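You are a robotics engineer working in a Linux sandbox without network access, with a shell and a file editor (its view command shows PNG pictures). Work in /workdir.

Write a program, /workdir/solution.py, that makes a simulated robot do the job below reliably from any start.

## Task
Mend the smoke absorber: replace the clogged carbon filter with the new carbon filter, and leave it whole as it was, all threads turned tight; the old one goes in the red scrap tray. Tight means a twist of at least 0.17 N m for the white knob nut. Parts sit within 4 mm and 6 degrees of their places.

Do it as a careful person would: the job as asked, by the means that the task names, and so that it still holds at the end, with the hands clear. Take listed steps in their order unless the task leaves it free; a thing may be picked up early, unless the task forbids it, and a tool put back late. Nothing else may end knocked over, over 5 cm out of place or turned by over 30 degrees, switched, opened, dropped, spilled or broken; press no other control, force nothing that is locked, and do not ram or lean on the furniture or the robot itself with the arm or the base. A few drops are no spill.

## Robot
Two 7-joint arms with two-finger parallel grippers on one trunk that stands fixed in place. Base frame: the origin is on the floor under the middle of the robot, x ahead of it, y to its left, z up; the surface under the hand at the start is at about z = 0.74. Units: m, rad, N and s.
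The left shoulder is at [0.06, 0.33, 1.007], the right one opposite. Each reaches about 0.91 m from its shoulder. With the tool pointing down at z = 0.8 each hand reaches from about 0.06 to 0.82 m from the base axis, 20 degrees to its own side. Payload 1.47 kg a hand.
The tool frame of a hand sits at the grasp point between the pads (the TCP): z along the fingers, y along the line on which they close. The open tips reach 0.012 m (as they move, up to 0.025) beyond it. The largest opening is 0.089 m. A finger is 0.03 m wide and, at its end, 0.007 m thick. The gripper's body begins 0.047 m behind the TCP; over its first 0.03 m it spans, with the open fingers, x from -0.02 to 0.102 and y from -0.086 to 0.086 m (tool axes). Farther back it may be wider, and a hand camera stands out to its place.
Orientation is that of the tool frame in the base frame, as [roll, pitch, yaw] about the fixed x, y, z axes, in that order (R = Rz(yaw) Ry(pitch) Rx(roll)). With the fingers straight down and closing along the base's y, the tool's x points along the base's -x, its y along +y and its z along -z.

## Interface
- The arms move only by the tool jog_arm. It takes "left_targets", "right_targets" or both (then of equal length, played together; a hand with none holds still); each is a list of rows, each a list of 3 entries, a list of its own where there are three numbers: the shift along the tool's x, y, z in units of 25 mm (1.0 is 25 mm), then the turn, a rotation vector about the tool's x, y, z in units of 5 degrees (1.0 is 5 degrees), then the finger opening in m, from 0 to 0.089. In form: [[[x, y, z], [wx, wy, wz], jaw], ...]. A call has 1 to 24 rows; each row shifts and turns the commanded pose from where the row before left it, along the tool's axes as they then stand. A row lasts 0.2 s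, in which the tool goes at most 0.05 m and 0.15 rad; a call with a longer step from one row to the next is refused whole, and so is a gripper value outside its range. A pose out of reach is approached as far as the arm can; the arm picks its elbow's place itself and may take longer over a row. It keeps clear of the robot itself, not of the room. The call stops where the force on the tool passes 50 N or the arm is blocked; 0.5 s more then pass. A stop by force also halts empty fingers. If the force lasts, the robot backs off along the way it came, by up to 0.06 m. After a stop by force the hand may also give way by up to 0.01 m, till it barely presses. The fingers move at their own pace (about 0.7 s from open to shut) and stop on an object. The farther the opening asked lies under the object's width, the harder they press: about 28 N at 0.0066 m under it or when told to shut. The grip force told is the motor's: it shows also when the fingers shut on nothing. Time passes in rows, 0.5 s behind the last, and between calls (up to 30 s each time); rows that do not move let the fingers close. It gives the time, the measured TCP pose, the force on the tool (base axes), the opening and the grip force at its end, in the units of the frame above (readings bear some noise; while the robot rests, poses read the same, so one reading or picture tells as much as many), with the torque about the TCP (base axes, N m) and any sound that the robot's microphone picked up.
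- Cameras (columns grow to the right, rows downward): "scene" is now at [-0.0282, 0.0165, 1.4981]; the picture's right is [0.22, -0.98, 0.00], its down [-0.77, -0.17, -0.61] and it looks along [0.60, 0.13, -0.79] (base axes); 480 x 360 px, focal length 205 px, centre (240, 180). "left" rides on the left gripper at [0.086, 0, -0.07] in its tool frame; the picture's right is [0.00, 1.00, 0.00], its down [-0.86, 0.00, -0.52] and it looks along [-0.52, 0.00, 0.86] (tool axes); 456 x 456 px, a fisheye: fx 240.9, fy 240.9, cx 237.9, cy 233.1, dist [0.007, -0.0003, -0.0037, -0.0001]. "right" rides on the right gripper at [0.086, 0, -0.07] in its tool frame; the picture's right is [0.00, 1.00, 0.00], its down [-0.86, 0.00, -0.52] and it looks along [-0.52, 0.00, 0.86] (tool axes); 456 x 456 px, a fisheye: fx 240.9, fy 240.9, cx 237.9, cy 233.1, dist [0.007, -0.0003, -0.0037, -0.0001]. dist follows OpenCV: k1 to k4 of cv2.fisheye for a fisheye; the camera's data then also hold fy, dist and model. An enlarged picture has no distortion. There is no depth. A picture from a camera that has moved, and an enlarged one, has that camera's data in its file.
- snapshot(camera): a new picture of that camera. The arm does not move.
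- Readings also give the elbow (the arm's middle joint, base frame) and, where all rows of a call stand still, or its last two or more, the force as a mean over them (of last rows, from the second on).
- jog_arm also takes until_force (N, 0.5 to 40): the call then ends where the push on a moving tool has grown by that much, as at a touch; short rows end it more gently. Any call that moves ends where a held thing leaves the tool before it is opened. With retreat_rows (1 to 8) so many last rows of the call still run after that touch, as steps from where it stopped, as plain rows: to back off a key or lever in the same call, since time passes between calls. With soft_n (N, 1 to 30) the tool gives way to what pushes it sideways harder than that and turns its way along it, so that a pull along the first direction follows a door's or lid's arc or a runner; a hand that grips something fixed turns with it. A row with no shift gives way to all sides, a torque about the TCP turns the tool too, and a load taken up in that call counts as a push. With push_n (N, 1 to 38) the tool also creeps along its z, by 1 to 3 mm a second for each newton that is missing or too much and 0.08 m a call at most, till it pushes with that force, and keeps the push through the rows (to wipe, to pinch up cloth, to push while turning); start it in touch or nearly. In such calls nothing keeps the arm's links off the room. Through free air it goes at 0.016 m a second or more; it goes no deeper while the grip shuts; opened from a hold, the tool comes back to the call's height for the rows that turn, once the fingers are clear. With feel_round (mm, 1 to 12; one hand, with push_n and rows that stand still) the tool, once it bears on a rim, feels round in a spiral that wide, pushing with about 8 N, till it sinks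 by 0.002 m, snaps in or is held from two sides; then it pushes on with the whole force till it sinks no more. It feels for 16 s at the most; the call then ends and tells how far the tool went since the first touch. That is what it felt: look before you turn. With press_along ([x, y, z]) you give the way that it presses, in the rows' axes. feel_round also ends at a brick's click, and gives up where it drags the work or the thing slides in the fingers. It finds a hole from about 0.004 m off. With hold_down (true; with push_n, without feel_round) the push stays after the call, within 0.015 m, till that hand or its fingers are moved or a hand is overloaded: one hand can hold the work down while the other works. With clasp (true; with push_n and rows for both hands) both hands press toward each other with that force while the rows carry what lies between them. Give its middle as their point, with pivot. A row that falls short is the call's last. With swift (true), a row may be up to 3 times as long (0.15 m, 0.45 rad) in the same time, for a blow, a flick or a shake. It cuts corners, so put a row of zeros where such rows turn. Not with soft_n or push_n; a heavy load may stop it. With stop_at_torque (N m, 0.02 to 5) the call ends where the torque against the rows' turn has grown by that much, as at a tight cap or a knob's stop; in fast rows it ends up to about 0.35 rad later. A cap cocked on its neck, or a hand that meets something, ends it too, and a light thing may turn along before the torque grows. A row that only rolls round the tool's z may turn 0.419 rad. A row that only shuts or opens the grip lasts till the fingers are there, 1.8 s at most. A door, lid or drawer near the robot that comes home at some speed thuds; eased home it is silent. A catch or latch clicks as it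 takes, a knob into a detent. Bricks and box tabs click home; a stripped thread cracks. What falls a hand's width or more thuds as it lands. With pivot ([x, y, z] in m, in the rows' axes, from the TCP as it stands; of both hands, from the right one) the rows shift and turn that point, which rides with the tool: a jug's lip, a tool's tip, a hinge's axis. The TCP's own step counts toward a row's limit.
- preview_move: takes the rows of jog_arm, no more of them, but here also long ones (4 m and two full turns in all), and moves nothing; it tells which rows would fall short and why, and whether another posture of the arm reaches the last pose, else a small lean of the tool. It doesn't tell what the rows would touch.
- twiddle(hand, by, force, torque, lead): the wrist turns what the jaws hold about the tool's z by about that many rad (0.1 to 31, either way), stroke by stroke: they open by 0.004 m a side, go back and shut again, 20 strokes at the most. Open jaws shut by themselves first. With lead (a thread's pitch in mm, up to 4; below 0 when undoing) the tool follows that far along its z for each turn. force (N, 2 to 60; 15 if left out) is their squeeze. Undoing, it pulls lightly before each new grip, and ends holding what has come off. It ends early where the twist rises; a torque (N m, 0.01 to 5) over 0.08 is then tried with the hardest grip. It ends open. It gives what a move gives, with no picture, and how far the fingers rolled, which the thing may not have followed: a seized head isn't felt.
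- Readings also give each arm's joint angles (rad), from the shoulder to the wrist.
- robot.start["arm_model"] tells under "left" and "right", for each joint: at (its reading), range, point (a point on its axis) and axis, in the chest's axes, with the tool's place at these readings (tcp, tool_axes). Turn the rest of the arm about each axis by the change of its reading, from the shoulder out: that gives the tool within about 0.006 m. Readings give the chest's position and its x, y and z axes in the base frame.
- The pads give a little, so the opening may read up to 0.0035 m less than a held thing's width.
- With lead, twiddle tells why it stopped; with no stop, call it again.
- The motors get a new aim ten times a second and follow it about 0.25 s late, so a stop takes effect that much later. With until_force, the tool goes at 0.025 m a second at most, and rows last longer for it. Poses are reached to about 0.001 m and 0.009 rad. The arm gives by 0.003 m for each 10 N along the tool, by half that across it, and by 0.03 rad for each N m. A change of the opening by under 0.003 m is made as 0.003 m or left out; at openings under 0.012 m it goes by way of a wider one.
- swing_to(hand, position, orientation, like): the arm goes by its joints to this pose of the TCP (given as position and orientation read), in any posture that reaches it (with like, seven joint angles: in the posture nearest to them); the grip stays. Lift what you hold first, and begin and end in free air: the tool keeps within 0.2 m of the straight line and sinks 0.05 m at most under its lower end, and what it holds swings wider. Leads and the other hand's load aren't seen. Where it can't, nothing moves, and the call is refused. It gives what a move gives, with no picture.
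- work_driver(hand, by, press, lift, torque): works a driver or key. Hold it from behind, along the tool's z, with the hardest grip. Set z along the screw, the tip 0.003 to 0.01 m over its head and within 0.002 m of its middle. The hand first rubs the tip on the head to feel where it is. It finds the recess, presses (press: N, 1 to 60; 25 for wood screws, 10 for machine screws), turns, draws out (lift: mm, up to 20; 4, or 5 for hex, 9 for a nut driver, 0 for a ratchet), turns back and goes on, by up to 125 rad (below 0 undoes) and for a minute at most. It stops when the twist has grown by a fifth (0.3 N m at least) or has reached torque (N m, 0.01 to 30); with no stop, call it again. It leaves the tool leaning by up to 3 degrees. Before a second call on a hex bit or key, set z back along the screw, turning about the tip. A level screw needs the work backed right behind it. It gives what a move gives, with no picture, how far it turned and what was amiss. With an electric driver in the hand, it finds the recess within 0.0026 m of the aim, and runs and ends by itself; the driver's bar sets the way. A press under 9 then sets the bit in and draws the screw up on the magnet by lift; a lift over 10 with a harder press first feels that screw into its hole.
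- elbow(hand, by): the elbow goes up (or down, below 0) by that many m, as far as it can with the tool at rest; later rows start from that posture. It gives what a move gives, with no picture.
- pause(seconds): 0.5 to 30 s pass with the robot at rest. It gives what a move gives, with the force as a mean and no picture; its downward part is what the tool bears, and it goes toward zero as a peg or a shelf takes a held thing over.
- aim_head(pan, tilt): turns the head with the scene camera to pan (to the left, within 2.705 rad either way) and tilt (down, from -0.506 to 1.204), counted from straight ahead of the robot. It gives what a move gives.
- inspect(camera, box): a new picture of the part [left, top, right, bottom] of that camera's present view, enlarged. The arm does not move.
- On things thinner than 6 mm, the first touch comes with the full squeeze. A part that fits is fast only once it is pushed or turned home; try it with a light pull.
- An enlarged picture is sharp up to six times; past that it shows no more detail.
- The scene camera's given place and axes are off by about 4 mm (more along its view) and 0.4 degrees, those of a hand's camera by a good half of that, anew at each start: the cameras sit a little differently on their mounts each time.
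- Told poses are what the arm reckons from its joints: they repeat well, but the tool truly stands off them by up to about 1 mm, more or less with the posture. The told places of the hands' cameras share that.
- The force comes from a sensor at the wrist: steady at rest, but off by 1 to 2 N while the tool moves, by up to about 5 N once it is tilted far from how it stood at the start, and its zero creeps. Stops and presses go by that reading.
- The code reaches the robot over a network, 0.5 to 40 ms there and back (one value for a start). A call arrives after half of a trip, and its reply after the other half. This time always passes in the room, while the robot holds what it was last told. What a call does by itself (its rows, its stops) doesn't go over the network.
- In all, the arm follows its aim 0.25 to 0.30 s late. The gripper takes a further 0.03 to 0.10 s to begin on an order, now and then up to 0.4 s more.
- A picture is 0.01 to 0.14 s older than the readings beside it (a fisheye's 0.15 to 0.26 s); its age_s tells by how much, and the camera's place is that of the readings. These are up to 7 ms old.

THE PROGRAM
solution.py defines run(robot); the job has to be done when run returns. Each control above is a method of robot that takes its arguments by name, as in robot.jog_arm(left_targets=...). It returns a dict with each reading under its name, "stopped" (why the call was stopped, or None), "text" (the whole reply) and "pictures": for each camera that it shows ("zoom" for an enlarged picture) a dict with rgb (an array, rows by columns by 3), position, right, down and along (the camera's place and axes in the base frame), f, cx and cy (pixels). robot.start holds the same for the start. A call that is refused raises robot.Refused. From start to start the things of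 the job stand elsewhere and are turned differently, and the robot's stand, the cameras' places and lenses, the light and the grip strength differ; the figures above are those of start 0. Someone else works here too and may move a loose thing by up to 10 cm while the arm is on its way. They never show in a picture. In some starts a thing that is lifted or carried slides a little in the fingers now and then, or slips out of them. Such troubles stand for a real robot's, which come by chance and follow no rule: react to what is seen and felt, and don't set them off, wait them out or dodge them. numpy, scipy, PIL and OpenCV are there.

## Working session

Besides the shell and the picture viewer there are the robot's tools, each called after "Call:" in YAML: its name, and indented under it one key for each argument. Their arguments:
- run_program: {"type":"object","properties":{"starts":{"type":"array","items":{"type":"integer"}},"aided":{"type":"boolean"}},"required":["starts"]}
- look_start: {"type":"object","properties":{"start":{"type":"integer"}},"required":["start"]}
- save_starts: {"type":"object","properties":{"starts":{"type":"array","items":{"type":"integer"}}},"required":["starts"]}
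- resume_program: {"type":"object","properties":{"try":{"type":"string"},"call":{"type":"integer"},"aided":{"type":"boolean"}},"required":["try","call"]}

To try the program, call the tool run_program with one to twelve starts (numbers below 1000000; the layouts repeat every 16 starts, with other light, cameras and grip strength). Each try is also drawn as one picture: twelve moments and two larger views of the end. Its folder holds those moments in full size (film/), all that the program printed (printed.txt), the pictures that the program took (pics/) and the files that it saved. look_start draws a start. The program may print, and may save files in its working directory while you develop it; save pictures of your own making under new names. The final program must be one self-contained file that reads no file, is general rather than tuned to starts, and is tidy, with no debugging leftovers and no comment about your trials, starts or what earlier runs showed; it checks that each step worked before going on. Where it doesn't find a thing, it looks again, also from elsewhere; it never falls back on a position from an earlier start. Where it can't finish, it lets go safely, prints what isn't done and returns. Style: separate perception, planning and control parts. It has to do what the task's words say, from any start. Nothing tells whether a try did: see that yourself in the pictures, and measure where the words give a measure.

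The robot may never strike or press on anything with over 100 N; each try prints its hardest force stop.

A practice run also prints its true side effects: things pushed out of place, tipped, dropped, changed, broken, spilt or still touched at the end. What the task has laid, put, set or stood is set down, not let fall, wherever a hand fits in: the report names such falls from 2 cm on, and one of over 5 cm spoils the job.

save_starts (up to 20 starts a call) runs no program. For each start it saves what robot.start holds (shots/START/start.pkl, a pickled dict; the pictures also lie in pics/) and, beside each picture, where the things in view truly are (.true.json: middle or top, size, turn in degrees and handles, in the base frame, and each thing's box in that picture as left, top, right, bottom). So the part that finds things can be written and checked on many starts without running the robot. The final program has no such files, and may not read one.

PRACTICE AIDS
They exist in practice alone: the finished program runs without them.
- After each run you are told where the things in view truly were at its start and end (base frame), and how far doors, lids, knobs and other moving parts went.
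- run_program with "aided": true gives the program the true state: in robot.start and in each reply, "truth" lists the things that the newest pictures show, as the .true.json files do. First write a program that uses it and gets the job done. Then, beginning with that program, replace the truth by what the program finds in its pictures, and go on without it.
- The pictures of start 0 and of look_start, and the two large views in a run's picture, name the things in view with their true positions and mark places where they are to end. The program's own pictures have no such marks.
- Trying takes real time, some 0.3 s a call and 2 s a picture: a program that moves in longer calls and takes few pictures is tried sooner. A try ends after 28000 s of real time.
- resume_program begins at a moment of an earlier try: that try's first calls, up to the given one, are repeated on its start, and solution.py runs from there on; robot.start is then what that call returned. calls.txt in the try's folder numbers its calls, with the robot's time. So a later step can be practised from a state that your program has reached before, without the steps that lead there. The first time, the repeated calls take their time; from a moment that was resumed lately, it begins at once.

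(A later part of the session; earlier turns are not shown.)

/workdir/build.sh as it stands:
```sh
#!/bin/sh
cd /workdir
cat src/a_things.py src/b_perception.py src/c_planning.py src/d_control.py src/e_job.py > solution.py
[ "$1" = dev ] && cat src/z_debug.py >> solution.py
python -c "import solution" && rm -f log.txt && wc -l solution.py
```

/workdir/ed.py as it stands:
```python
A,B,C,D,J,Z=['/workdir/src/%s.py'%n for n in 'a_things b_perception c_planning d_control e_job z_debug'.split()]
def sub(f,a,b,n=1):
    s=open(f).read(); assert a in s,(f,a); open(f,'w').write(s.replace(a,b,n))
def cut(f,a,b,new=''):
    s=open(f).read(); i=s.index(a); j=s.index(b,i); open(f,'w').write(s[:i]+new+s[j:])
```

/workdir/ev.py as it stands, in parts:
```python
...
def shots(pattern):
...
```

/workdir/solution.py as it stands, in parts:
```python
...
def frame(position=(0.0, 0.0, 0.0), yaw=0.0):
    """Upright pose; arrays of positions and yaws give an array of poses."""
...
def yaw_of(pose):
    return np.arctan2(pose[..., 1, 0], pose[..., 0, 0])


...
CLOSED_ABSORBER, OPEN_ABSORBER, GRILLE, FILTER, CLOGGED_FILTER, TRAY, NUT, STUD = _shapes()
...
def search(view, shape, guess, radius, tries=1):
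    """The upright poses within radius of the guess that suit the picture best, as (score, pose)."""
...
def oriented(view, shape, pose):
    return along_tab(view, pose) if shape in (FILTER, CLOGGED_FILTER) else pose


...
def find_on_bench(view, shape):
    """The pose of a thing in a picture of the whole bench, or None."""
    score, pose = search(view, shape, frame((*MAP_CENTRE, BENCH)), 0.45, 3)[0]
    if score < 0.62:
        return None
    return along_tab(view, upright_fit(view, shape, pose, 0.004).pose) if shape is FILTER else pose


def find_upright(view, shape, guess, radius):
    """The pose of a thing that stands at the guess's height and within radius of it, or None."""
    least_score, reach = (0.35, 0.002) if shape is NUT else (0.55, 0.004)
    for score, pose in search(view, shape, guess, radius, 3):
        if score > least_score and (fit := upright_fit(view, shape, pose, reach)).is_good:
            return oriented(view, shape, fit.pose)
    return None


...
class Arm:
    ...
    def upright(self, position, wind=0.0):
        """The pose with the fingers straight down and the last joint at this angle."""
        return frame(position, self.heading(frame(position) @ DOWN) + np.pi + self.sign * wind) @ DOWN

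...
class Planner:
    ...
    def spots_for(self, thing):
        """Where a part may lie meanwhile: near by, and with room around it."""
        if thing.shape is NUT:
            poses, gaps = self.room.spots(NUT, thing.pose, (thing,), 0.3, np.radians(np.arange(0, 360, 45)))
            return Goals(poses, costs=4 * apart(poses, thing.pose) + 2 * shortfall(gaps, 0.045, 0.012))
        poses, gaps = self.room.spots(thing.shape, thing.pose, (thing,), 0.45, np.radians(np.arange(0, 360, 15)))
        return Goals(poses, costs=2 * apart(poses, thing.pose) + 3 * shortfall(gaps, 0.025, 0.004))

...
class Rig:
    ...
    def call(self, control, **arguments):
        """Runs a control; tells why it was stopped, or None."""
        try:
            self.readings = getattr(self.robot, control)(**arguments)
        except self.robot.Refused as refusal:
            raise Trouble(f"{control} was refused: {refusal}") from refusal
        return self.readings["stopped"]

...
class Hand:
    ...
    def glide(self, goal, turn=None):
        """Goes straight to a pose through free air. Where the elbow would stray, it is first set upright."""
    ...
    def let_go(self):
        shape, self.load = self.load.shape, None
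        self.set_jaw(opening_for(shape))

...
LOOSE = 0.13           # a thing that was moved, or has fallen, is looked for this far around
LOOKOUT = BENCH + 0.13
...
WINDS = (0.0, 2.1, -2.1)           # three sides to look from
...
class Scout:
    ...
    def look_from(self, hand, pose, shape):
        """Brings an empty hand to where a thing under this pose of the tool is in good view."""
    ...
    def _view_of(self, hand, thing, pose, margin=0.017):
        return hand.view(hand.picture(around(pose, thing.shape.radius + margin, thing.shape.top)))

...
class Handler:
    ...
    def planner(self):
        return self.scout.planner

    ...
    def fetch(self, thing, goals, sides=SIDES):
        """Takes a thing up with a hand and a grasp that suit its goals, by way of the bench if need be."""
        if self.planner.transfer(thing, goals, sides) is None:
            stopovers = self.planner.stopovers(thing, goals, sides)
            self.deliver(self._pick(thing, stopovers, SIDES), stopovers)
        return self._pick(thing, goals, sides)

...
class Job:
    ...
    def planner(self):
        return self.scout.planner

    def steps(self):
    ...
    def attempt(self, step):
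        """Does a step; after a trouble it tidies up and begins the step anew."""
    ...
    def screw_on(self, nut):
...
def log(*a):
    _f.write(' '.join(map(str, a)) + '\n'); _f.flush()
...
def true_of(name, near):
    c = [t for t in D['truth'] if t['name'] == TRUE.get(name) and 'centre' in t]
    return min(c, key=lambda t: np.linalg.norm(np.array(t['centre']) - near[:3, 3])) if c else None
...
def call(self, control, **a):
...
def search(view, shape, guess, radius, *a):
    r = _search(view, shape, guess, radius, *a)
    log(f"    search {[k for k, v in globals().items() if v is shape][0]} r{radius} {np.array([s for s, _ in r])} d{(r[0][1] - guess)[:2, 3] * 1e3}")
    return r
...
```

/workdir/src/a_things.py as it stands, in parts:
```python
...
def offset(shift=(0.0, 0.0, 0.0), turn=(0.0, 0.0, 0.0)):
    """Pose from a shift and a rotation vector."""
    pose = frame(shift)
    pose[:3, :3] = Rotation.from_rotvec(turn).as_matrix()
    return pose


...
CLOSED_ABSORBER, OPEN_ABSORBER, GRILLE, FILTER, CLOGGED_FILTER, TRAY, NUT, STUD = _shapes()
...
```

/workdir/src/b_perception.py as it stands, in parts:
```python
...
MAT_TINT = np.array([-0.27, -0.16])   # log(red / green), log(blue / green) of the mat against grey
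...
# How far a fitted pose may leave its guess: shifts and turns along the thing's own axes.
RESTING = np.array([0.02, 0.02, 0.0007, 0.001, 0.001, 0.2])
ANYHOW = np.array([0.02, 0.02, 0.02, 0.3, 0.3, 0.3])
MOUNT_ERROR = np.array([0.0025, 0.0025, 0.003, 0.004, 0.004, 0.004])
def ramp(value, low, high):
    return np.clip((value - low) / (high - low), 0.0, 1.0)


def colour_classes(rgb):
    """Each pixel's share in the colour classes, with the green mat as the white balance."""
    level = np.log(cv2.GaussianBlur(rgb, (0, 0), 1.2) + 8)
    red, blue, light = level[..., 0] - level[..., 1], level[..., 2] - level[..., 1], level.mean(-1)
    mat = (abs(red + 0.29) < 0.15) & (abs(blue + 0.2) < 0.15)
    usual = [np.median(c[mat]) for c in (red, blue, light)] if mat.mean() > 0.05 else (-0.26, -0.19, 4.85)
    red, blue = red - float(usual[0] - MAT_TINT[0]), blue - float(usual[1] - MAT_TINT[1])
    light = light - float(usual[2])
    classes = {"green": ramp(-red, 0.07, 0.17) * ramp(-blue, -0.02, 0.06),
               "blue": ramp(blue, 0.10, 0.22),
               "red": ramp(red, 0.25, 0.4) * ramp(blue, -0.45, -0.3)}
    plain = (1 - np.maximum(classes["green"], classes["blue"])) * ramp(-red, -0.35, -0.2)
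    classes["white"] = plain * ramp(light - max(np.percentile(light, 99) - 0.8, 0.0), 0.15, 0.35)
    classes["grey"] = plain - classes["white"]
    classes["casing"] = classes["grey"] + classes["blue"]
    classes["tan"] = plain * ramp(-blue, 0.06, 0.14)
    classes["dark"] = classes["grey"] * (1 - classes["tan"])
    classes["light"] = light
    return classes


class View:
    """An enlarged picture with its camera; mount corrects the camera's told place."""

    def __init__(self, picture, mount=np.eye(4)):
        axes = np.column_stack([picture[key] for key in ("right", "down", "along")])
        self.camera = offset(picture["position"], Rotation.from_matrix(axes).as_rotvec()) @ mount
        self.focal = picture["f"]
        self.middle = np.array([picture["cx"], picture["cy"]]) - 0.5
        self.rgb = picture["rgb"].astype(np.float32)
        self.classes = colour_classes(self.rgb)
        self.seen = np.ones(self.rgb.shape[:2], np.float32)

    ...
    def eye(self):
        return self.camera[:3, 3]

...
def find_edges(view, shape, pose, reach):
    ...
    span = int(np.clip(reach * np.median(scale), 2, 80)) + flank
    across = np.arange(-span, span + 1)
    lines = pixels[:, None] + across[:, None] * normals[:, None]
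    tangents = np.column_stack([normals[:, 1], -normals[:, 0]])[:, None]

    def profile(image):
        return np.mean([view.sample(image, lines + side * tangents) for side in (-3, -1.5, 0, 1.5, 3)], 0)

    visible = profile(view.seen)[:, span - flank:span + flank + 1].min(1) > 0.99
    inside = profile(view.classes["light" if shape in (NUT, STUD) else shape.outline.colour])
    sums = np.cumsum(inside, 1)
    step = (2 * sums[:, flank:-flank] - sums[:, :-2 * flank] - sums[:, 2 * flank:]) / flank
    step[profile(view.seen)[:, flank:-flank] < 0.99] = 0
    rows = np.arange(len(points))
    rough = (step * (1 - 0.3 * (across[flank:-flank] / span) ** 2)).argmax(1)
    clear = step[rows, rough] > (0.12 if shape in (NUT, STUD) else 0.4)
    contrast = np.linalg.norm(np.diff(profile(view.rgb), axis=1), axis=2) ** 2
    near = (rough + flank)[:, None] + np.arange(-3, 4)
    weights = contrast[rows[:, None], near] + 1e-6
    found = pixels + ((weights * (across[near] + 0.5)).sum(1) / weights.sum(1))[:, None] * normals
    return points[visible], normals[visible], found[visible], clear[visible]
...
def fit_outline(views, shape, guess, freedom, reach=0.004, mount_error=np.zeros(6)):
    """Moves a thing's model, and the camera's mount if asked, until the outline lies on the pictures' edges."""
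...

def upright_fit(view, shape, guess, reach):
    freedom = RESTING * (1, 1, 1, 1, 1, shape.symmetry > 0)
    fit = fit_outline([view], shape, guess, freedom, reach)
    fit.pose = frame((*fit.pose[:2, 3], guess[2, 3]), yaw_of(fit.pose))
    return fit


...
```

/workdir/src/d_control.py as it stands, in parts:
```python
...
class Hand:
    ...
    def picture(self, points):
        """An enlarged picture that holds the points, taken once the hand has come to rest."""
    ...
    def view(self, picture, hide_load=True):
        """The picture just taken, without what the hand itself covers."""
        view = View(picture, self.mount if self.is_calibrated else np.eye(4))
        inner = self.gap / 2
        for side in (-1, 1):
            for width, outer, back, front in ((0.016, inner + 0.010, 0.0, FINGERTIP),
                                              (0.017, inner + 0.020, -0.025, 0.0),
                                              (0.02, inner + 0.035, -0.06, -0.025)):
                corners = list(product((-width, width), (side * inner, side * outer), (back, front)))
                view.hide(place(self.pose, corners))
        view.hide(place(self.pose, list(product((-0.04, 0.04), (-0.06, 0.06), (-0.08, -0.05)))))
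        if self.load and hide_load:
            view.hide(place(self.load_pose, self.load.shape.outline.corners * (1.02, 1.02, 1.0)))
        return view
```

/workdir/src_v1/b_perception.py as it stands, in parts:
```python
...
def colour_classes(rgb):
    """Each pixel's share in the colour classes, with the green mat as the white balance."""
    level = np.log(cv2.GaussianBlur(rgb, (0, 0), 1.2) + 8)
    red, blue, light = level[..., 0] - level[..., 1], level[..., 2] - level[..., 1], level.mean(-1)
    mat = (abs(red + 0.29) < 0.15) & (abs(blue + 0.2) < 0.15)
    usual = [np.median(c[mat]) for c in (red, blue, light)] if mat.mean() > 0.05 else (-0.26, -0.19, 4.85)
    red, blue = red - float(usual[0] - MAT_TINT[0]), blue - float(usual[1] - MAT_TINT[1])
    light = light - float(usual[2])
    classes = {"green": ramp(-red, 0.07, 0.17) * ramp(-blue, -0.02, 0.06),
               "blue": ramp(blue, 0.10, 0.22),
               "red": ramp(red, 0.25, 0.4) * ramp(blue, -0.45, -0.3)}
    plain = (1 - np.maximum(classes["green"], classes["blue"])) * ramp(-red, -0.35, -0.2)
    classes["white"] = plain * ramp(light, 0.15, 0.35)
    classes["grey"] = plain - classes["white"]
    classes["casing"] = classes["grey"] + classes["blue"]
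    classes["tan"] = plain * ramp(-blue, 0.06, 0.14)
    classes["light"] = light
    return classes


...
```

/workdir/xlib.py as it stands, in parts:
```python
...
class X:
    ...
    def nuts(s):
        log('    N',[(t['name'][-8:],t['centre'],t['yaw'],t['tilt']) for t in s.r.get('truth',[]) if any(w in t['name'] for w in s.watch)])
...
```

View /workdir/m.png

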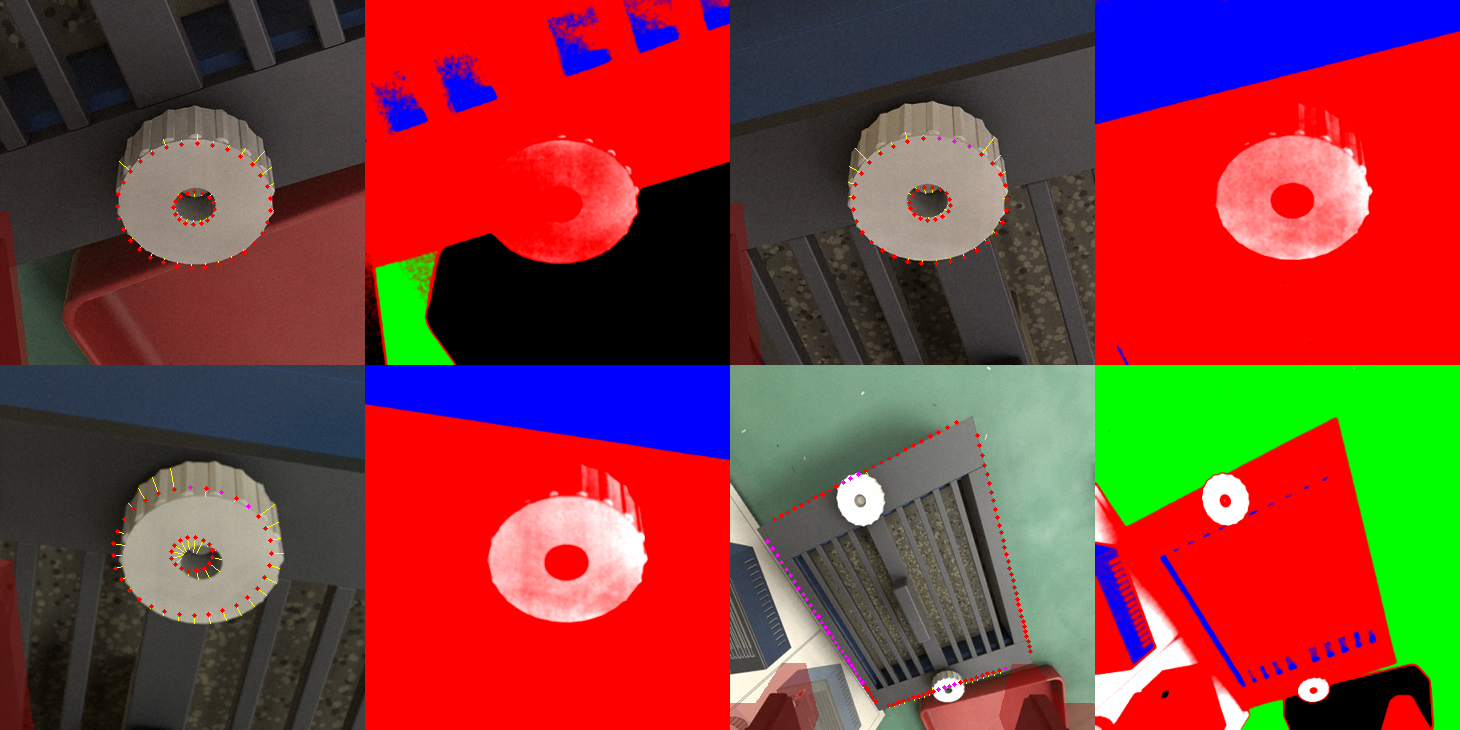

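```bash
cd /workdir && python - <<'E'
from ed import *
sub(B,'''    usual = [np.median(c[mat]) for c in (red, blue, light)] if mat.mean() > 0.05 else (-0.26, -0.19, 4.85)
    red, blue = red - float(usual[0] - MAT_TINT[0]), blue - float(usual[1] - MAT_TINT[1])
    light = light - float(usual[2])
''','''    usual = [np.median(c[mat]) for c in (red, blue, light)] if mat.mean() > 0.05 else (-0.26, -0.19, 0.0)
    red, blue = red - float(usual[0] - MAT_TINT[0]), blue - float(usual[1] - MAT_TINT[1])
    light = light - float(max(usual[2], np.percentile(light, 98) - 0.7))
''')
sub(B,'ramp(light - max(np.percentile(light, 99) - 0.8, 0.0), 0.15, 0.35)','ramp(light, 0.15, 0.35)')
sub(B,'''    inside = profile(view.classes["light" if shape in (NUT, STUD) else shape.outline.colour])
    sums = np.cumsum(inside, 1)
    step = (2 * sums[:, flank:-flank] - sums[:, :-2 * flank] - sums[:, 2 * flank:]) / flank
''','''    step = drop("light") if shape in (NUT, STUD) else drop(shape.outline.colour) + 0.6 * np.maximum(-drop("light"), 0)
''')
sub(B,'''    visible = profile(view.seen)''','''    def drop(colour):
        sums = np.cumsum(profile(view.classes[colour]), 1)
        return (2 * sums[:, flank:-flank] - sums[:, :-2 * flank] - sums[:, 2 * flank:]) / flank

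    visible = profile(view.seen)''')
sub(B,'''    fit = fit_outline([view], shape, guess, freedom, reach)
''','''    fit = fit_outline([view], shape, guess, freedom + view.doubt * (0, 0, 1, 0, 0, 0), reach)
''') if 0 else None
sub(B,'RESTING = np.array([0.02, 0.02, 0.0007, 0.001, 0.001, 0.2])','RESTING = np.array([0.02, 0.02, 0.0007, 0.001, 0.001, 0.2])')
sub(B,'''def upright_fit(view, shape, guess, reach):
    freedom = RESTING * (1, 1, 1, 1, 1, shape.symmetry > 0)
    fit = fit_outline([view], shape, guess, freedom, reach)
''','''def upright_fit(view, shape, guess, reach):
    freedom = RESTING * (1, 1, 1, 1, 1, shape.symmetry > 0)
    fit = fit_outline([view], shape, guess, freedom, reach, MOUNT_ERROR * (not view.is_calibrated))
''')
sub(B,'''    def __init__(self, picture, mount=np.eye(4)):''','''    def __init__(self, picture, mount=None):''')
sub(B,'''        self.camera = offset(picture["position"], Rotation.from_matrix(axes).as_rotvec()) @ mount
''','''        self.camera = offset(picture["position"], Rotation.from_matrix(axes).as_rotvec())
        self.is_calibrated = mount is not None
        if self.is_calibrated:
            self.camera = self.camera @ mount
''')
sub(D,'View(picture, self.mount if self.is_calibrated else np.eye(4))','View(picture, self.mount)')
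E
(time python t2.py '01[23]*') 2>&1 | cut -c1-170; grep -h "mount" runs/013*/log.txt | cut -c24-140
```

```text
FAR 012_start3:31 new filter 3.6767434643575347
MISS 013_start12:4 smoke absorber [0.34 0.24 0.17] 0.6964285714285714 [-27.4  131.32]
  ('CLOGGED_FILTER', False, True) 12 rms 1.03 max 1.65 yaw 0.5 sup [1. 1. 1.] score [0.73 0.76 0.78] other 0.34
  ('CLOSED_ABSORBER', False, False) 123 rms 2.39 max 4.80 yaw 0.7 sup [0.65 0.7  0.87] score [0.62 0.67 0.76] other 0.37
  ('CLOSED_ABSORBER', False, True) 124 rms 1.10 max 2.58 yaw 1.3 sup [0.64 0.78 0.9 ] score [0.56 0.67 0.77] other 0.38
  ('CLOSED_ABSORBER', True, True) 27 rms 1.42 max 2.96 yaw 0.9 sup [0.69 0.75 0.92] score [0.65 0.7  0.8 ] other 0.30
  ('FILTER', False, True) 17 rms 1.23 max 3.68 yaw 0.6 sup [1. 1. 1.] score [0.93 0.94 0.96] other 0.50
  ('GRILLE', False, True) 26 rms 0.77 max 1.47 yaw 0.4 sup [0.87 0.89 1.  ] score [0.73 0.76 0.87] other 0.31
  ('NUT', False, True) 106 rms 1.03 max 2.43 yaw 0.0 sup [0.75 0.83 0.92] score [0.42 0.54 0.71] other 0.51
  ('OPEN_ABSORBER', False, False) 5 rms 1.19 max 1.44 yaw 0.3 sup [0.93 0.95 0.99] score [0.69 0.71 0.76] other 0.12
  ('OPEN_ABSORBER', False, True) 27 rms 0.88 max 1.80 yaw 0.6 sup [0.94 0.96 0.98] score [0.8  0.82 0.84] other 0.38
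  ('OPEN_ABSORBER', True, True) 25 rms 0.83 max 1.75 yaw 0.6 sup [0.94 1.   1.  ] score [0.82 0.86 0.89] other 0.62
  ('TRAY', True, True) 13 rms 1.21 max 2.03 yaw 89.9 sup [0.97 1.   1.  ] score [0.94 0.94 0.97] other 0.54

real	1m37.251s
user	1m36.901s
sys	0m0.208s
 sup0.86 n261 d[-0.52  0.4  -0.02][ 0.    0.   -0.03] mount[ 0.29 -0.38 -0.71][-0.01 -0.   -0.01]
{'stop_at_torque': 0.15} p[605.1 100.  842.8] q3/7 [-0.31  2.1 ] w0.299 F[-1.5  1.4  0.2] T-0.09 gap24.4  stopped in 
{'stop_at_torque': 0.15} p[681.8 229.  842.1] q3/7 [-0.37  2.08] w0.334 F[-0.5 -0.1  0. ] T-0.01 gap24.0  stopped in 
 sup0.86 n257 d[0.73 1.19 0.03][ 0.   -0.01 -0.04] mount[1.28 0.05 0.62][-0.01 -0.01 -0.03]
 sup0.90 n273 d[2.34 0.85 0.07][ 0.    0.   -0.08] mount[-0.76  1.32  2.71][-0.02 -0.02  0.01]
{'stop_at_torque': 0.15} p[547.5 -43.1 841.8] q3/7 [-0.3   1.92] w0.240 F[-1.5  2.5  1.4] T-0.06 gap24.3  stopped in 
{'stop_at_torque': 0.15} p[690.3 -91.8 842.6] q3/7 [ 0.37 -2.01] w0.296 F[ 1.7  0.3 -0.1] T-0.1 gap24.0  stopped in r
 sup0.83 n234 d[ 1.21 -1.24  0.06][0.   0.   0.19] mount[-1.4  -0.69  0.66][-0.01 -0.04 -0.  ]
{'stop_at_torque': 0.15} p[552.8 157.2 842.2] q3/7 [-0.25  2.33] w0.342 F[ 0.6  1.1 -0.6] T-0.03 gap24.4  stopped in 
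{'stop_at_torque': 0.15} p[680.4  78.4 842.1] q3/7 [-0.33  2.  ] w0.280 F[ 0.6  1.2 -0.1] T-0.1 gap24.4  stopped in r
 sup0.91 n242 d[-1.57 -0.82 -0.1 ][-0.    0.   -0.06] mount[-0.1  -0.95 -2.9 ][0.06 0.08 0.05]
 sup0.85 n229 d[1.11 3.06 0.03][ 0.   -0.   -0.01] mount[2.88 0.21 0.87][-0.05  0.08  0.  ]
{'stop_at_torque': 0.15} p[593.3  32.3 841.1] q3/7 [-0.15  1.15] w0.286 F[-0.9  1.9  0.2] T-0.03 gap24.3  stopped in 
{'stop_at_torque': 0.15} p[684.4 -85.9 841.4] q3/7 [-0.23  1.28] w0.236 F[-2.7 -0.2  1. ] T-0.1 gap25.0  stopped in r
 sup0.89 n248 d[-3.7   1.01  0.01][-0.   -0.   -0.03] mount[ 1.1  -2.21 -1.75][0.14 0.03 0.  ]
 sup0.91 n241 d[-0.35  0.02  0.02][-0.    0.    0.05] mount[ 0.21 -0.31  0.23][-0.01 -0.11 -0.07]
{'stop_at_torque': 0.15} p[630.3  11.5 841.9] q3/7 [-0.18  1.43] w0.269 F[0.3 0.  0.5] T-0.06 gap24.4  stopped in row
{'stop_at_torque': 0.15} p[702.3 144.3 842.3] q3/7 [-0.32  2.  ] w0.308 F[0.6 0.  0.9] T-0.04 gap23.9  stopped in row
 sup0.91 n305 d[ 1.63  1.54 -0.  ][-0.01 -0.   -0.01] mount[1.59 0.54 0.46][-0.01  0.07  0.02]
 sup0.92 n240 d[ 0.64 -1.91  0.01][-0.   -0.01  0.03] mount[0.03 1.15 1.2 ][-0.08  0.    0.  ]
{'stop_at_torque': 0.15} p[619.9  25.6 842. ] q3/7 [-0.26  1.77] w0.268 F[-0.3  1.2  0.5] T-0.03 gap24.4  stopped in 
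{'stop_at_torque': 0.15} p[714.8 143.6 842.4] q3/7 [-0.33  2.06] w0.307 F[-1.5  0.7  0.2] T-0.05 gap24.4  stopped in 
 sup0.88 n222 d[-0.71  1.61 -0.09][-0.   -0.    0.08] mount[ 1.44  0.46 -1.46][-0.04  0.05  0.02]
 sup0.91 n281 d[3.14 2.4  0.12][-0.    0.   -0.07] mount[ 2.3  -0.18  2.39][0.02 0.1  0.02]
{'stop_at_torque': 0.15} p[562.6  24.8 843.1] q3/7 [-0.14  1.06] w0.290 F[-0.5  0.8  0.7] T-0.07 gap24.5  stopped in 
{'stop_at_torque': 0.15} p[691.2  99.3 842.7] q3/7 [-0.02  0.41] w0.321 F[-0.4  0.9  0.5] T-0.06 gap24.5  stopped in 
 sup0.89 n272 d[ 0.39  1.47 -0.05][-0.01 -0.01  0.01] mount[ 1.23  0.83 -0.37][0.   0.04 0.01]
 sup0.86 n260 d[ 1.29 -2.35  0.01][-0.   -0.   -0.02] mount[-0.46  1.7   1.76][-0.08  0.    0.01]
{'stop_at_torque': 0.15} p[561.   52.7 842.3] q3/7 [-0.29  2.13] w0.288 F[-1.9  1.1 -0.5] T-0.03 gap24.5  stopped in 
{'stop_at_torque': 0.15} p[696.  119.5 841.9] q3/7 [-0.36  2.11] w0.294 F[-1.6  1.1 -0.6] T-0.02 gap24.5  stopped in 
 sup0.87 n260 d[1.33 0.66 0.04][ 0.01  0.   -0.01] mount[-0.    0.78  1.48][-0.04 -0.01 -0.01]
 sup0.86 n259 d[ 2.34  2.61 -0.1 ][0.   0.   0.02] mount[-2.5   1.96 -0.46][-0.06 -0.06  0.01]
 sup0.91 n277 d[ 0.26 -2.34 -0.07][-0.    0.   -0.04] mount[-1.34 -0.36 -1.8 ][ 0.05 -0.15 -0.07]
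 sup0.89 n268 d[-0.77  1.59 -0.02][-0.    0.   -0.07] mount[ 1.16 -0.56 -0.86][ 0.05  0.02 -0.01]
{'stop_at_torque': 0.15} p[536.4  99.8 842.1] q3/7 [-0.21  1.83] w0.325 F[-2.2  2.5  0.6] T-0.02 gap24.3  stopped in 
```

```bash
cd /workdir && python - <<'E'
from ed import *
cut(B,'    least_score, reach = (0.35','    return None\n\n\ndef best_fit','''    for score, pose in search(view, shape, guess, radius, 3):
        fit = upright_fit(view, shape, pose, 0.002 if shape is NUT else 0.004)
        if fit.is_good and score + fit.support > 1.1:
            return oriented(view, shape, fit.pose)
''')
E
cat > src/x_exp.py <<'E'

def _run(robot):
    job = Job(robot); steps = job.steps()
    for _, s in steps[:3]: job.attempt(s)
    nut = job.kit.nuts[0]; H = job.handler; S = job.scout
    seed = int(abs(robot.start['left_position'][0]) * 1e4); rng = np.random.default_rng(seed)
    for k in range(6):
        hand = H.fetch(nut, job.planner.spots_for(nut))
        p = hand.load_pose
        lean = rng.uniform(0.2, 0.9)
        hand.glide(frame(p[:3, 3]) @ frame(yaw=yaw_of(hand.aim)) @ offset(turn=(0, -lean, 0)) @ frame(yaw=-yaw_of(hand.aim)) @ frame(-p[:3, 3]) @ hand.aim)
        hand.let_go(); hand.rig.call('pause', seconds=2)
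        t = true_of(nut.name, p); log('DROP', round(lean, 2), np.array(t['centre']) - p[:3, 3], t)
        hand.glide(hand.arm.upright(hand.aim[:3, 3] + (0, 0, 0.02)))
        c = frame((*t['centre'][:2], t['foot_top_z'][0]))
        nut.pose = c
        if t['centre'][2] < 0.7: return
        if t['tilt'] > 20:
            for w in WINDS:
                S.look_from(hand, hand.arm.upright((*c[:2, 3], LOOKOUT), w), GRILLE)
                S._view_of(hand, nut, c); log('XSHOT close')
                S._view_of(hand, nut, c, LOOSE); log('XSHOT wide')
        if 20 < t['tilt'] < 160: return
        if t['tilt'] >= 160:
            job.attempt(lambda: job.screw_on(nut)); log('FLIPPED DONE', true_of(nut.name, nut.pose)); return
E
./build.sh dev && cat src/x_exp.py >> solution.py
```

```text
1910 solution.py
```

Call:
run_program:
  starts: [0,5,8,12,15,3]
  aided: true

```text
start 0: the program ran to its end; ended at 550 s after 377 calls; force stops 0; side effects: sa nut0 is still touched; picture: runs/014_start0/film.png
truly, at the start (base frame, m): smoke absorber middle [0.645, 0.165, 0.783], turned 59.0 degrees; new carbon filter middle [0.441, -0.012, 0.754], turned 164.0 degrees; absorber grille middle [0.645, 0.165, 0.822], turned 59.0 degrees; white knob nut middle [0.606, 0.101, 0.822], turned 59.0 degrees; white knob nut middle [0.684, 0.229, 0.822], turned 59.0 degrees; clogged carbon filter middle [0.645, 0.165, 0.792], turned 59.0 degrees; red scrap tray top [0.427, 0.171, 0.744], turned -5.0 degrees; leaflet middle [0.515, 0.44, 0.873], turned -6.0 degrees; scrap tray middle [0.427, 0.171, 0.754], turned -5.0 degrees
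truly, at the end (base frame, m): smoke absorber middle [0.644, 0.165, 0.783], turned 57.0 degrees; new carbon filter middle [0.441, -0.012, 0.754], turned 164.0 degrees; absorber grille middle [0.644, 0.165, 0.822], turned 57.0 degrees; white knob nut middle [0.605, 0.104, 0.848], turned -17.0 degrees; white knob nut middle [0.684, 0.228, 0.822], turned 58.0 degrees; clogged carbon filter middle [0.644, 0.165, 0.792], turned 58.0 degrees; red scrap tray top [0.427, 0.171, 0.744], turned -5.0 degrees; scrap tray middle [0.427, 0.171, 0.754], turned -5.0 degrees; leaflet middle [0.515, 0.44, 0.873], turned -6.0 degrees; pulse tester middle [0.985, 0.14, 0.75], turned 80.0 degrees; servo motor middle [0.984, 0.023, 0.75], turned 12.0 degrees
(self, *a, **k)
  File "solution.py", line 1734, in start_thread
    height = self.handler.line_up(hand, goals)[2, 3]
             ~~~~~~~~~~~~~~~~~~~~^^^^^^^^^^^^^
  File "solution.py", line 1879, in wrapped
    r = fn(self, *a, **k)
  File "solution.py", line 1550, in line_up
    raise Trouble(f"the {thing.name} has slid in the fingers")
<run_path>.Trouble: the first nut has slid in the fingers

start 5: the program ran to its end; ended at 260 s after 158 calls; force stops 0; side effects: none; picture: runs/014_start5/film.png
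truly, at the start (base frame, m): smoke absorber middle [0.681, -0.047, 0.783], turned -16.0 degrees; new carbon filter middle [0.45, -0.099, 0.754], turned 69.0 degrees; absorber grille middle [0.681, -0.047, 0.822], turned -16.0 degrees; white knob nut middle [0.608, -0.026, 0.822], turned -16.0 degrees; white knob nut middle [0.753, -0.067, 0.822], turned -16.0 degrees; clogged carbon filter middle [0.681, -0.047, 0.792], turned -16.0 degrees; red scrap tray top [0.45, 0.085, 0.744], turned 0.0 degrees; scrap tray middle [0.45, 0.085, 0.754], turned 0.0 degrees; leaflet middle [0.717, 0.32, 0.873], turned 6.0 degrees
truly, at the end (base frame, m): smoke absorber middle [0.631, -0.086, 0.783], turned -16.0 degrees; new carbon filter middle [0.45, -0.099, 0.754], turned 69.0 degrees; absorber grille middle [0.631, -0.086, 0.822], turned -16.0 degrees; white knob nut middle [0.384, 0.204, 0.747], turned -29.0 degrees; clogged carbon filter middle [0.631, -0.086, 0.792], turned -16.0 degrees; red scrap tray top [0.45, 0.085, 0.744], turned 0.0 degrees; scrap tray middle [0.45, 0.085, 0.754], turned 0.0 degrees; leaflet middle [0.717, 0.32, 0.873], turned 6.0 degrees
 self.scout.look_from(hand, thing.pose @ plan.grasp, thing.shape)
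    ~~~~~~~~~~~~~~~~~~~~^^^^^^^^^^^^^^^^^^^^^^^^^^^^^^^^^^^^^^^^^^^^
  File "solution.py", line 1306, in look_from
    self._go(hand, pose)
    ~~~~~~~~^^^^^^^^^^^^
  File "solution.py", line 1289, in _go
    raise Trouble(f"there is no clear way for the {hand.side} hand")
<run_path>.Trouble: there is no clear way for the left hand

start 8: the program ran to its end; ended at 206 s after 130 calls; force stops 0; side effects: none; picture: runs/014_start8/film.png
truly, at the start (base frame, m): smoke absorber middle [0.702, -0.13, 0.783], turned -68.0 degrees; new carbon filter middle [0.579, 0.229, 0.754], turned -83.0 degrees; absorber grille middle [0.702, -0.13, 0.822], turned -68.0 degrees; white knob nut middle [0.675, -0.06, 0.822], turned -68.0 degrees; white knob nut middle [0.73, -0.199, 0.822], turned -68.0 degrees; clogged carbon filter middle [0.702, -0.13, 0.792], turned -68.0 degrees; red scrap tray top [0.781, 0.124, 0.744], turned -150.0 degrees
truly, at the end (base frame, m): smoke absorber middle [0.623, -0.068, 0.783], turned -68.0 degrees; new carbon filter middle [0.579, 0.229, 0.754], turned -83.0 degrees; absorber grille middle [0.623, -0.068, 0.822], turned -68.0 degrees; white knob nut middle [0.563, 0.066, 0.753], turned -64.0 degrees; white knob nut middle [0.65, -0.138, 0.822], turned -68.0 degrees; clogged carbon filter middle [0.623, -0.068, 0.792], turned -68.0 degrees; red scrap tray top [0.781, 0.124, 0.744], turned -150.0 degrees; scrap tray middle [0.781, 0.124, 0.754], turned -150.0 degrees
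truly, parts that move: brown kit box inner wall turns from 90 (shut) to 0 (open) degrees: 0 at the start, 0 to 0 on the way, 0 at the end; brown kit box right front ear turns from 90 (shut) to 0 (open) degrees: -0 at the start, -0 to -0 on the way, -0 at the end; brown kit box wall top turns from 90 (shut) to 0 (open) degrees: -0 at the start, -0 to -0 on the way, -0 at the end; brown kit box front wall turns from 90 (shut) to 0 (open) degrees: -0 at the start, -0 to -0 on the way, -0 at the end; brown kit box left front ear turns from 90 (shut) to 0 (open) degrees: -0 at the start, -0 to -0 on the way, -0 at the end

start 12: the program ran to its end; ended at 195 s after 121 calls; force stops 0; side effects: none; picture: runs/014_start12/film.png
truly, at the start (base frame, m): smoke absorber middle [0.633, 0.123, 0.783], turned 4.0 degrees; new carbon filter middle [0.621, -0.118, 0.754], turned -77.0 degrees; absorber grille middle [0.633, 0.123, 0.822], turned 4.0 degrees; white knob nut middle [0.558, 0.118, 0.822], turned 4.0 degrees; white knob nut middle [0.708, 0.128, 0.822], turned 4.0 degrees; clogged carbon filter middle [0.633, 0.123, 0.792], turned 4.0 degrees; red scrap tray top [0.4, 0.085, 0.744], turned 0.0 degrees; scrap tray middle [0.4, 0.085, 0.754], turned 0.0 degrees; leaflet middle [0.671, 0.327, 0.873], turned 4.0 degrees
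truly, at the end (base frame, m): smoke absorber middle [0.602, 0.094, 0.783], turned 3.0 degrees; new carbon filter middle [0.621, -0.118, 0.754], turned -77.0 degrees; absorber grille middle [0.602, 0.094, 0.822], turned 3.0 degrees; white knob nut middle [0.741, 0.229, 0.754], turned -170.0 degrees; white knob nut middle [0.676, 0.099, 0.822], turned 3.0 degrees; clogged carbon filter middle [0.601, 0.094, 0.792], turned 3.0 degrees; red scrap tray top [0.4, 0.085, 0.744], turned 0.0 degrees; leaflet middle [0.671, 0.327, 0.873], turned 4.0 degrees; pulse tester middle [0.985, 0.04, 0.75], turned 80.0 degrees; scrap tray middle [0.4, 0.085, 0.754], turned 0.0 degrees; servo motor middle [0.984, -0.077, 0.75], turned 12.0 degrees; brown kit box left front ear middle [1.126, 0.096, 0.741], turned to -0.0 degrees (shut 90.0, open 0.0)
truly, parts that move: brown kit box inner wall turns from 90 (shut) to 0 (open) degrees: 0 at the start, 0 to 0 on the way, 0 at the end; brown kit box left front ear turns from 90 (shut) to 0 (open) degrees: -0 at the start, -0 to -0 on the way, -0 at the end; brown kit box wall top turns from 90 (shut) to 0 (open) degrees: -0 at the start, -0 to -0 on the way, -0 at the end; brown kit box front wall turns from 90 (shut) to 0 (open) degrees: -0 at the start, -0 to -0 on the way, -0 at the end

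start 15: the program ran to its end; ended at 249 s after 142 calls; force stops 0; side effects: none; picture: runs/014_start15/film.png
truly, at the start (base frame, m): smoke absorber middle [0.651, 0.161, 0.783], turned 3.0 degrees; new carbon filter middle [0.696, -0.064, 0.754], turned -89.0 degrees; absorber grille middle [0.651, 0.161, 0.822], turned 3.0 degrees; white knob nut middle [0.576, 0.156, 0.822], turned 3.0 degrees; white knob nut middle [0.726, 0.165, 0.822], turned 3.0 degrees; clogged carbon filter middle [0.651, 0.161, 0.792], turned 3.0 degrees; red scrap tray top [0.434, -0.001, 0.744], turned 16.0 degrees; leaflet middle [0.65, 0.371, 0.873], turned 1.0 degrees; scrap tray middle [0.434, -0.001, 0.754], turned 16.0 degrees
truly, at the end (base frame, m): smoke absorber middle [0.62, 0.13, 0.783], turned 4.0 degrees; new carbon filter middle [0.696, -0.064, 0.754], turned -89.0 degrees; absorber grille middle [0.62, 0.13, 0.822], turned 4.0 degrees; white knob nut middle [0.462, 0.149, 0.751], turned -99.0 degrees; white knob nut middle [0.695, 0.135, 0.822], turned 4.0 degrees; clogged carbon filter middle [0.62, 0.13, 0.792], turned 3.0 degrees; red scrap tray top [0.434, -0.001, 0.744], turned 16.0 degrees; scrap tray middle [0.434, -0.001, 0.754], turned 16.0 degrees; leaflet middle [0.65, 0.371, 0.873], turned 1.0 degrees

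start 3: the program ran to its end; ended at 507 s after 320 calls; force stops 0; side effects: sa nut0 is still touched; picture: runs/014_start3/film.png
truly, at the start (base frame, m): smoke absorber middle [0.671, 0.12, 0.783], turned 0.0 degrees; new carbon filter middle [0.454, -0.064, 0.754], turned 132.0 degrees; absorber grille middle [0.671, 0.12, 0.822], turned 0.0 degrees; white knob nut middle [0.596, 0.12, 0.822], turned 0.0 degrees; white knob nut middle [0.746, 0.12, 0.822], turned 0.0 degrees; clogged carbon filter middle [0.671, 0.12, 0.792], turned 0.0 degrees; red scrap tray top [0.679, -0.088, 0.744], turned 109.0 degrees; leaflet middle [0.683, 0.325, 0.873], turned 5.0 degrees
truly, at the end (base frame, m): smoke absorber middle [0.602, 0.099, 0.783], turned 0.0 degrees; new carbon filter middle [0.454, -0.064, 0.754], turned 132.0 degrees; absorber grille middle [0.602, 0.099, 0.822], turned 0.0 degrees; white knob nut middle [0.452, 0.087, 0.825], turned -128.0 degrees; white knob nut middle [0.677, 0.1, 0.822], turned 0.0 degrees; clogged carbon filter middle [0.602, 0.099, 0.792], turned 0.0 degrees; red scrap tray top [0.679, -0.088, 0.744], turned 109.0 degrees; scrap tray middle [0.679, -0.088, 0.754], turned 109.0 degrees; leaflet middle [0.683, 0.325, 0.873], turned 5.0 degrees
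n free_hands
    self.deliver(hand, origin or self.planner.spots_for(hand.load))
    ~~~~~~~~~~~~^^^^^^^^^^^^^^^^^^^^^^^^^^^^^^^^^^^^^^^^^^^^^^^^^^^
  File "solution.py", line 1879, in wrapped
    r = fn(self, *a, **k)
  File "solution.py", line 1574, in deliver
    raise Trouble(f"the {thing.name} does not come down at its place")
<run_path>.Trouble: the first nut does not come down at its place
```

```bash
cd /workdir && for d in runs/014*; do echo == $d; grep -E "^(DROP|TROUBLE|FLIP|HOLD|LOWERED)" $d/log.txt | sed -e "s/{'name.*'yaw'/yaw/" | uniq -c | cut -c1-130 | head -14; done; cat > t5.py <<'E'
import pickle,re,sys,cv2,numpy as np
ims=[]
for r in sys.argv[1:]:
    P=pickle.load(open(f'runs/{r}/shots.pkl','rb')); L=open(f'runs/{r}/log.txt').read()
    for m in list(re.finditer(r'picture (\d+) \w+\nXSHOT close',L))[:3]:
        ims.append(cv2.resize(P[int(m[1])]['pic']['rgb'][...,::-1],(260,260),interpolation=cv2.INTER_AREA))
while len(ims)%6: ims.append(ims[0]*0)
cv2.imwrite('m.png',np.vstack([np.hstack(ims[i:i+6]) for i in range(0,len(ims),6)]))
E
python t5.py 014_start{0,3,8,12,15}
```

```text
== runs/014_start0
      1 HOLD err[-0.44 -0.01] dz0.4 yaw75 tilt0 slid0.8
      1 LOWERED True over-0.2 first nut (None,)
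      1 DROP 0.75 [ 0.04  0.03 -0.09] yaw: -21.0, 'tilt': 180, 'foot_top_z': [0.74, 0.755]}
      1 HOLD err[1.27 1.32] dz-1.8 yaw-19 tilt180 slid1.9
      1 LOWERED True over-4.9 first nut (0.001,)
      1 TROUBLE in start_thread the first nut does not take its thread
      1 HOLD err[1.02 0.86] dz-0.6 yaw-16 tilt180 slid2.4
      1 LOWERED True over1.9 first nut (None,)
      1 HOLD err[1.26 1.4 ] dz-0.6 yaw-15 tilt180 slid1.9
      2 LOWERED False over4.9 first nut (0.001,)
      1 LOWERED False over4.2 first nut (0.001,)
      1 LOWERED True over-5.1 first nut (0.001,)
      1 TROUBLE in start_thread the first nut does not take its thread
      1 HOLD err[1.01 1.  ] dz-1.6 yaw-15 tilt180 slid0.8
== runs/014_start12
      1 LOWERED True over0.2 smoke absorber (None,)
      1 HOLD err[ 0.54 -0.9 ] dz0.5 yaw16 tilt0 slid0.7
      1 LOWERED True over0.0 first nut (None,)
      1 DROP 0.39 [ 0.    0.05 -0.09] yaw: -170.0, 'tilt': 129, 'foot_top_z': [0.738, 0.771]}
== runs/014_start15
      1 LOWERED True over-0.1 smoke absorber (None,)
      1 HOLD err[-0.56 -0.51] dz-0.2 yaw1 tilt0 slid0.8
      1 LOWERED True over-0.2 first nut (None,)
      1 DROP 0.23 [ 0.   -0.01 -0.09] yaw: -98.0, 'tilt': 0, 'foot_top_z': [0.74, 0.755]}
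      1 DROP 0.23 [ 0.   -0.   -0.09] yaw: -106.0, 'tilt': 0, 'foot_top_z': [0.74, 0.755]}
      1 DROP 0.74 [ 0.    0.   -0.09] yaw: -99.0, 'tilt': 45, 'foot_top_z': [0.734, 0.768]}
== runs/014_start3
      1 LOWERED True over-0.4 smoke absorber (None,)
      1 HOLD err[0.72 0.66] dz0.7 yaw10 tilt0 slid0.1
      1 LOWERED True over-0.6 first nut (None,)
      1 DROP 0.28 [ 0.02 -0.01 -0.09] yaw: -126.0, 'tilt': 180, 'foot_top_z': [0.74, 0.755]}
      1 HOLD err[1.2  0.91] dz-0.8 yaw53 tilt180 slid2.0
      1 LOWERED True over-5.8 first nut (0.001,)
      1 TROUBLE in start_thread the first nut does not take its thread
      1 HOLD err[0.64 1.22] dz0.1 yaw54 tilt180 slid0.6
      1 LOWERED True over0.3 first nut (None,)
      1 HOLD err[2.38 0.95] dz-1.2 yaw53 tilt179 slid2.4
      1 TROUBLE in line_up the first nut has slid in the fingers
      1 HOLD err[2.64 1.1 ] dz-1.1 yaw53 tilt179 slid0.9
      1 LOWERED True over0.9 first nut (None,)
      1 HOLD err[1.19 1.43] dz0.3 yaw52 tilt180 slid1.4
== runs/014_start5
      1 LOWERED True over0.1 smoke absorber (None,)
      1 HOLD err[-0.1   0.28] dz1.0 yaw0 tilt0 slid0.7
      1 LOWERED True over-0.7 first nut (None,)
      1 DROP 0.82 [-0.05 -0.04 -0.09] yaw: -4.0, 'tilt': 0, 'foot_top_z': [0.74, 0.755]}
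      1 DROP 0.31 [ 0.05  0.03 -0.09] yaw: -29.0, 'tilt': 0, 'foot_top_z': [0.74, 0.755]}
      1 TROUBLE in _pick there is no clear way for the left hand
== runs/014_start8
      1 LOWERED True over0.3 smoke absorber (None,)
      1 HOLD err[-0.44 -0.15] dz0.4 yaw-57 tilt0 slid1.1
      1 LOWERED True over-0.1 first nut (None,)
      1 DROP 0.34 [-0.   -0.   -0.09] yaw: -64.0, 'tilt': 90, 'foot_top_z': [0.738, 0.767]}
```

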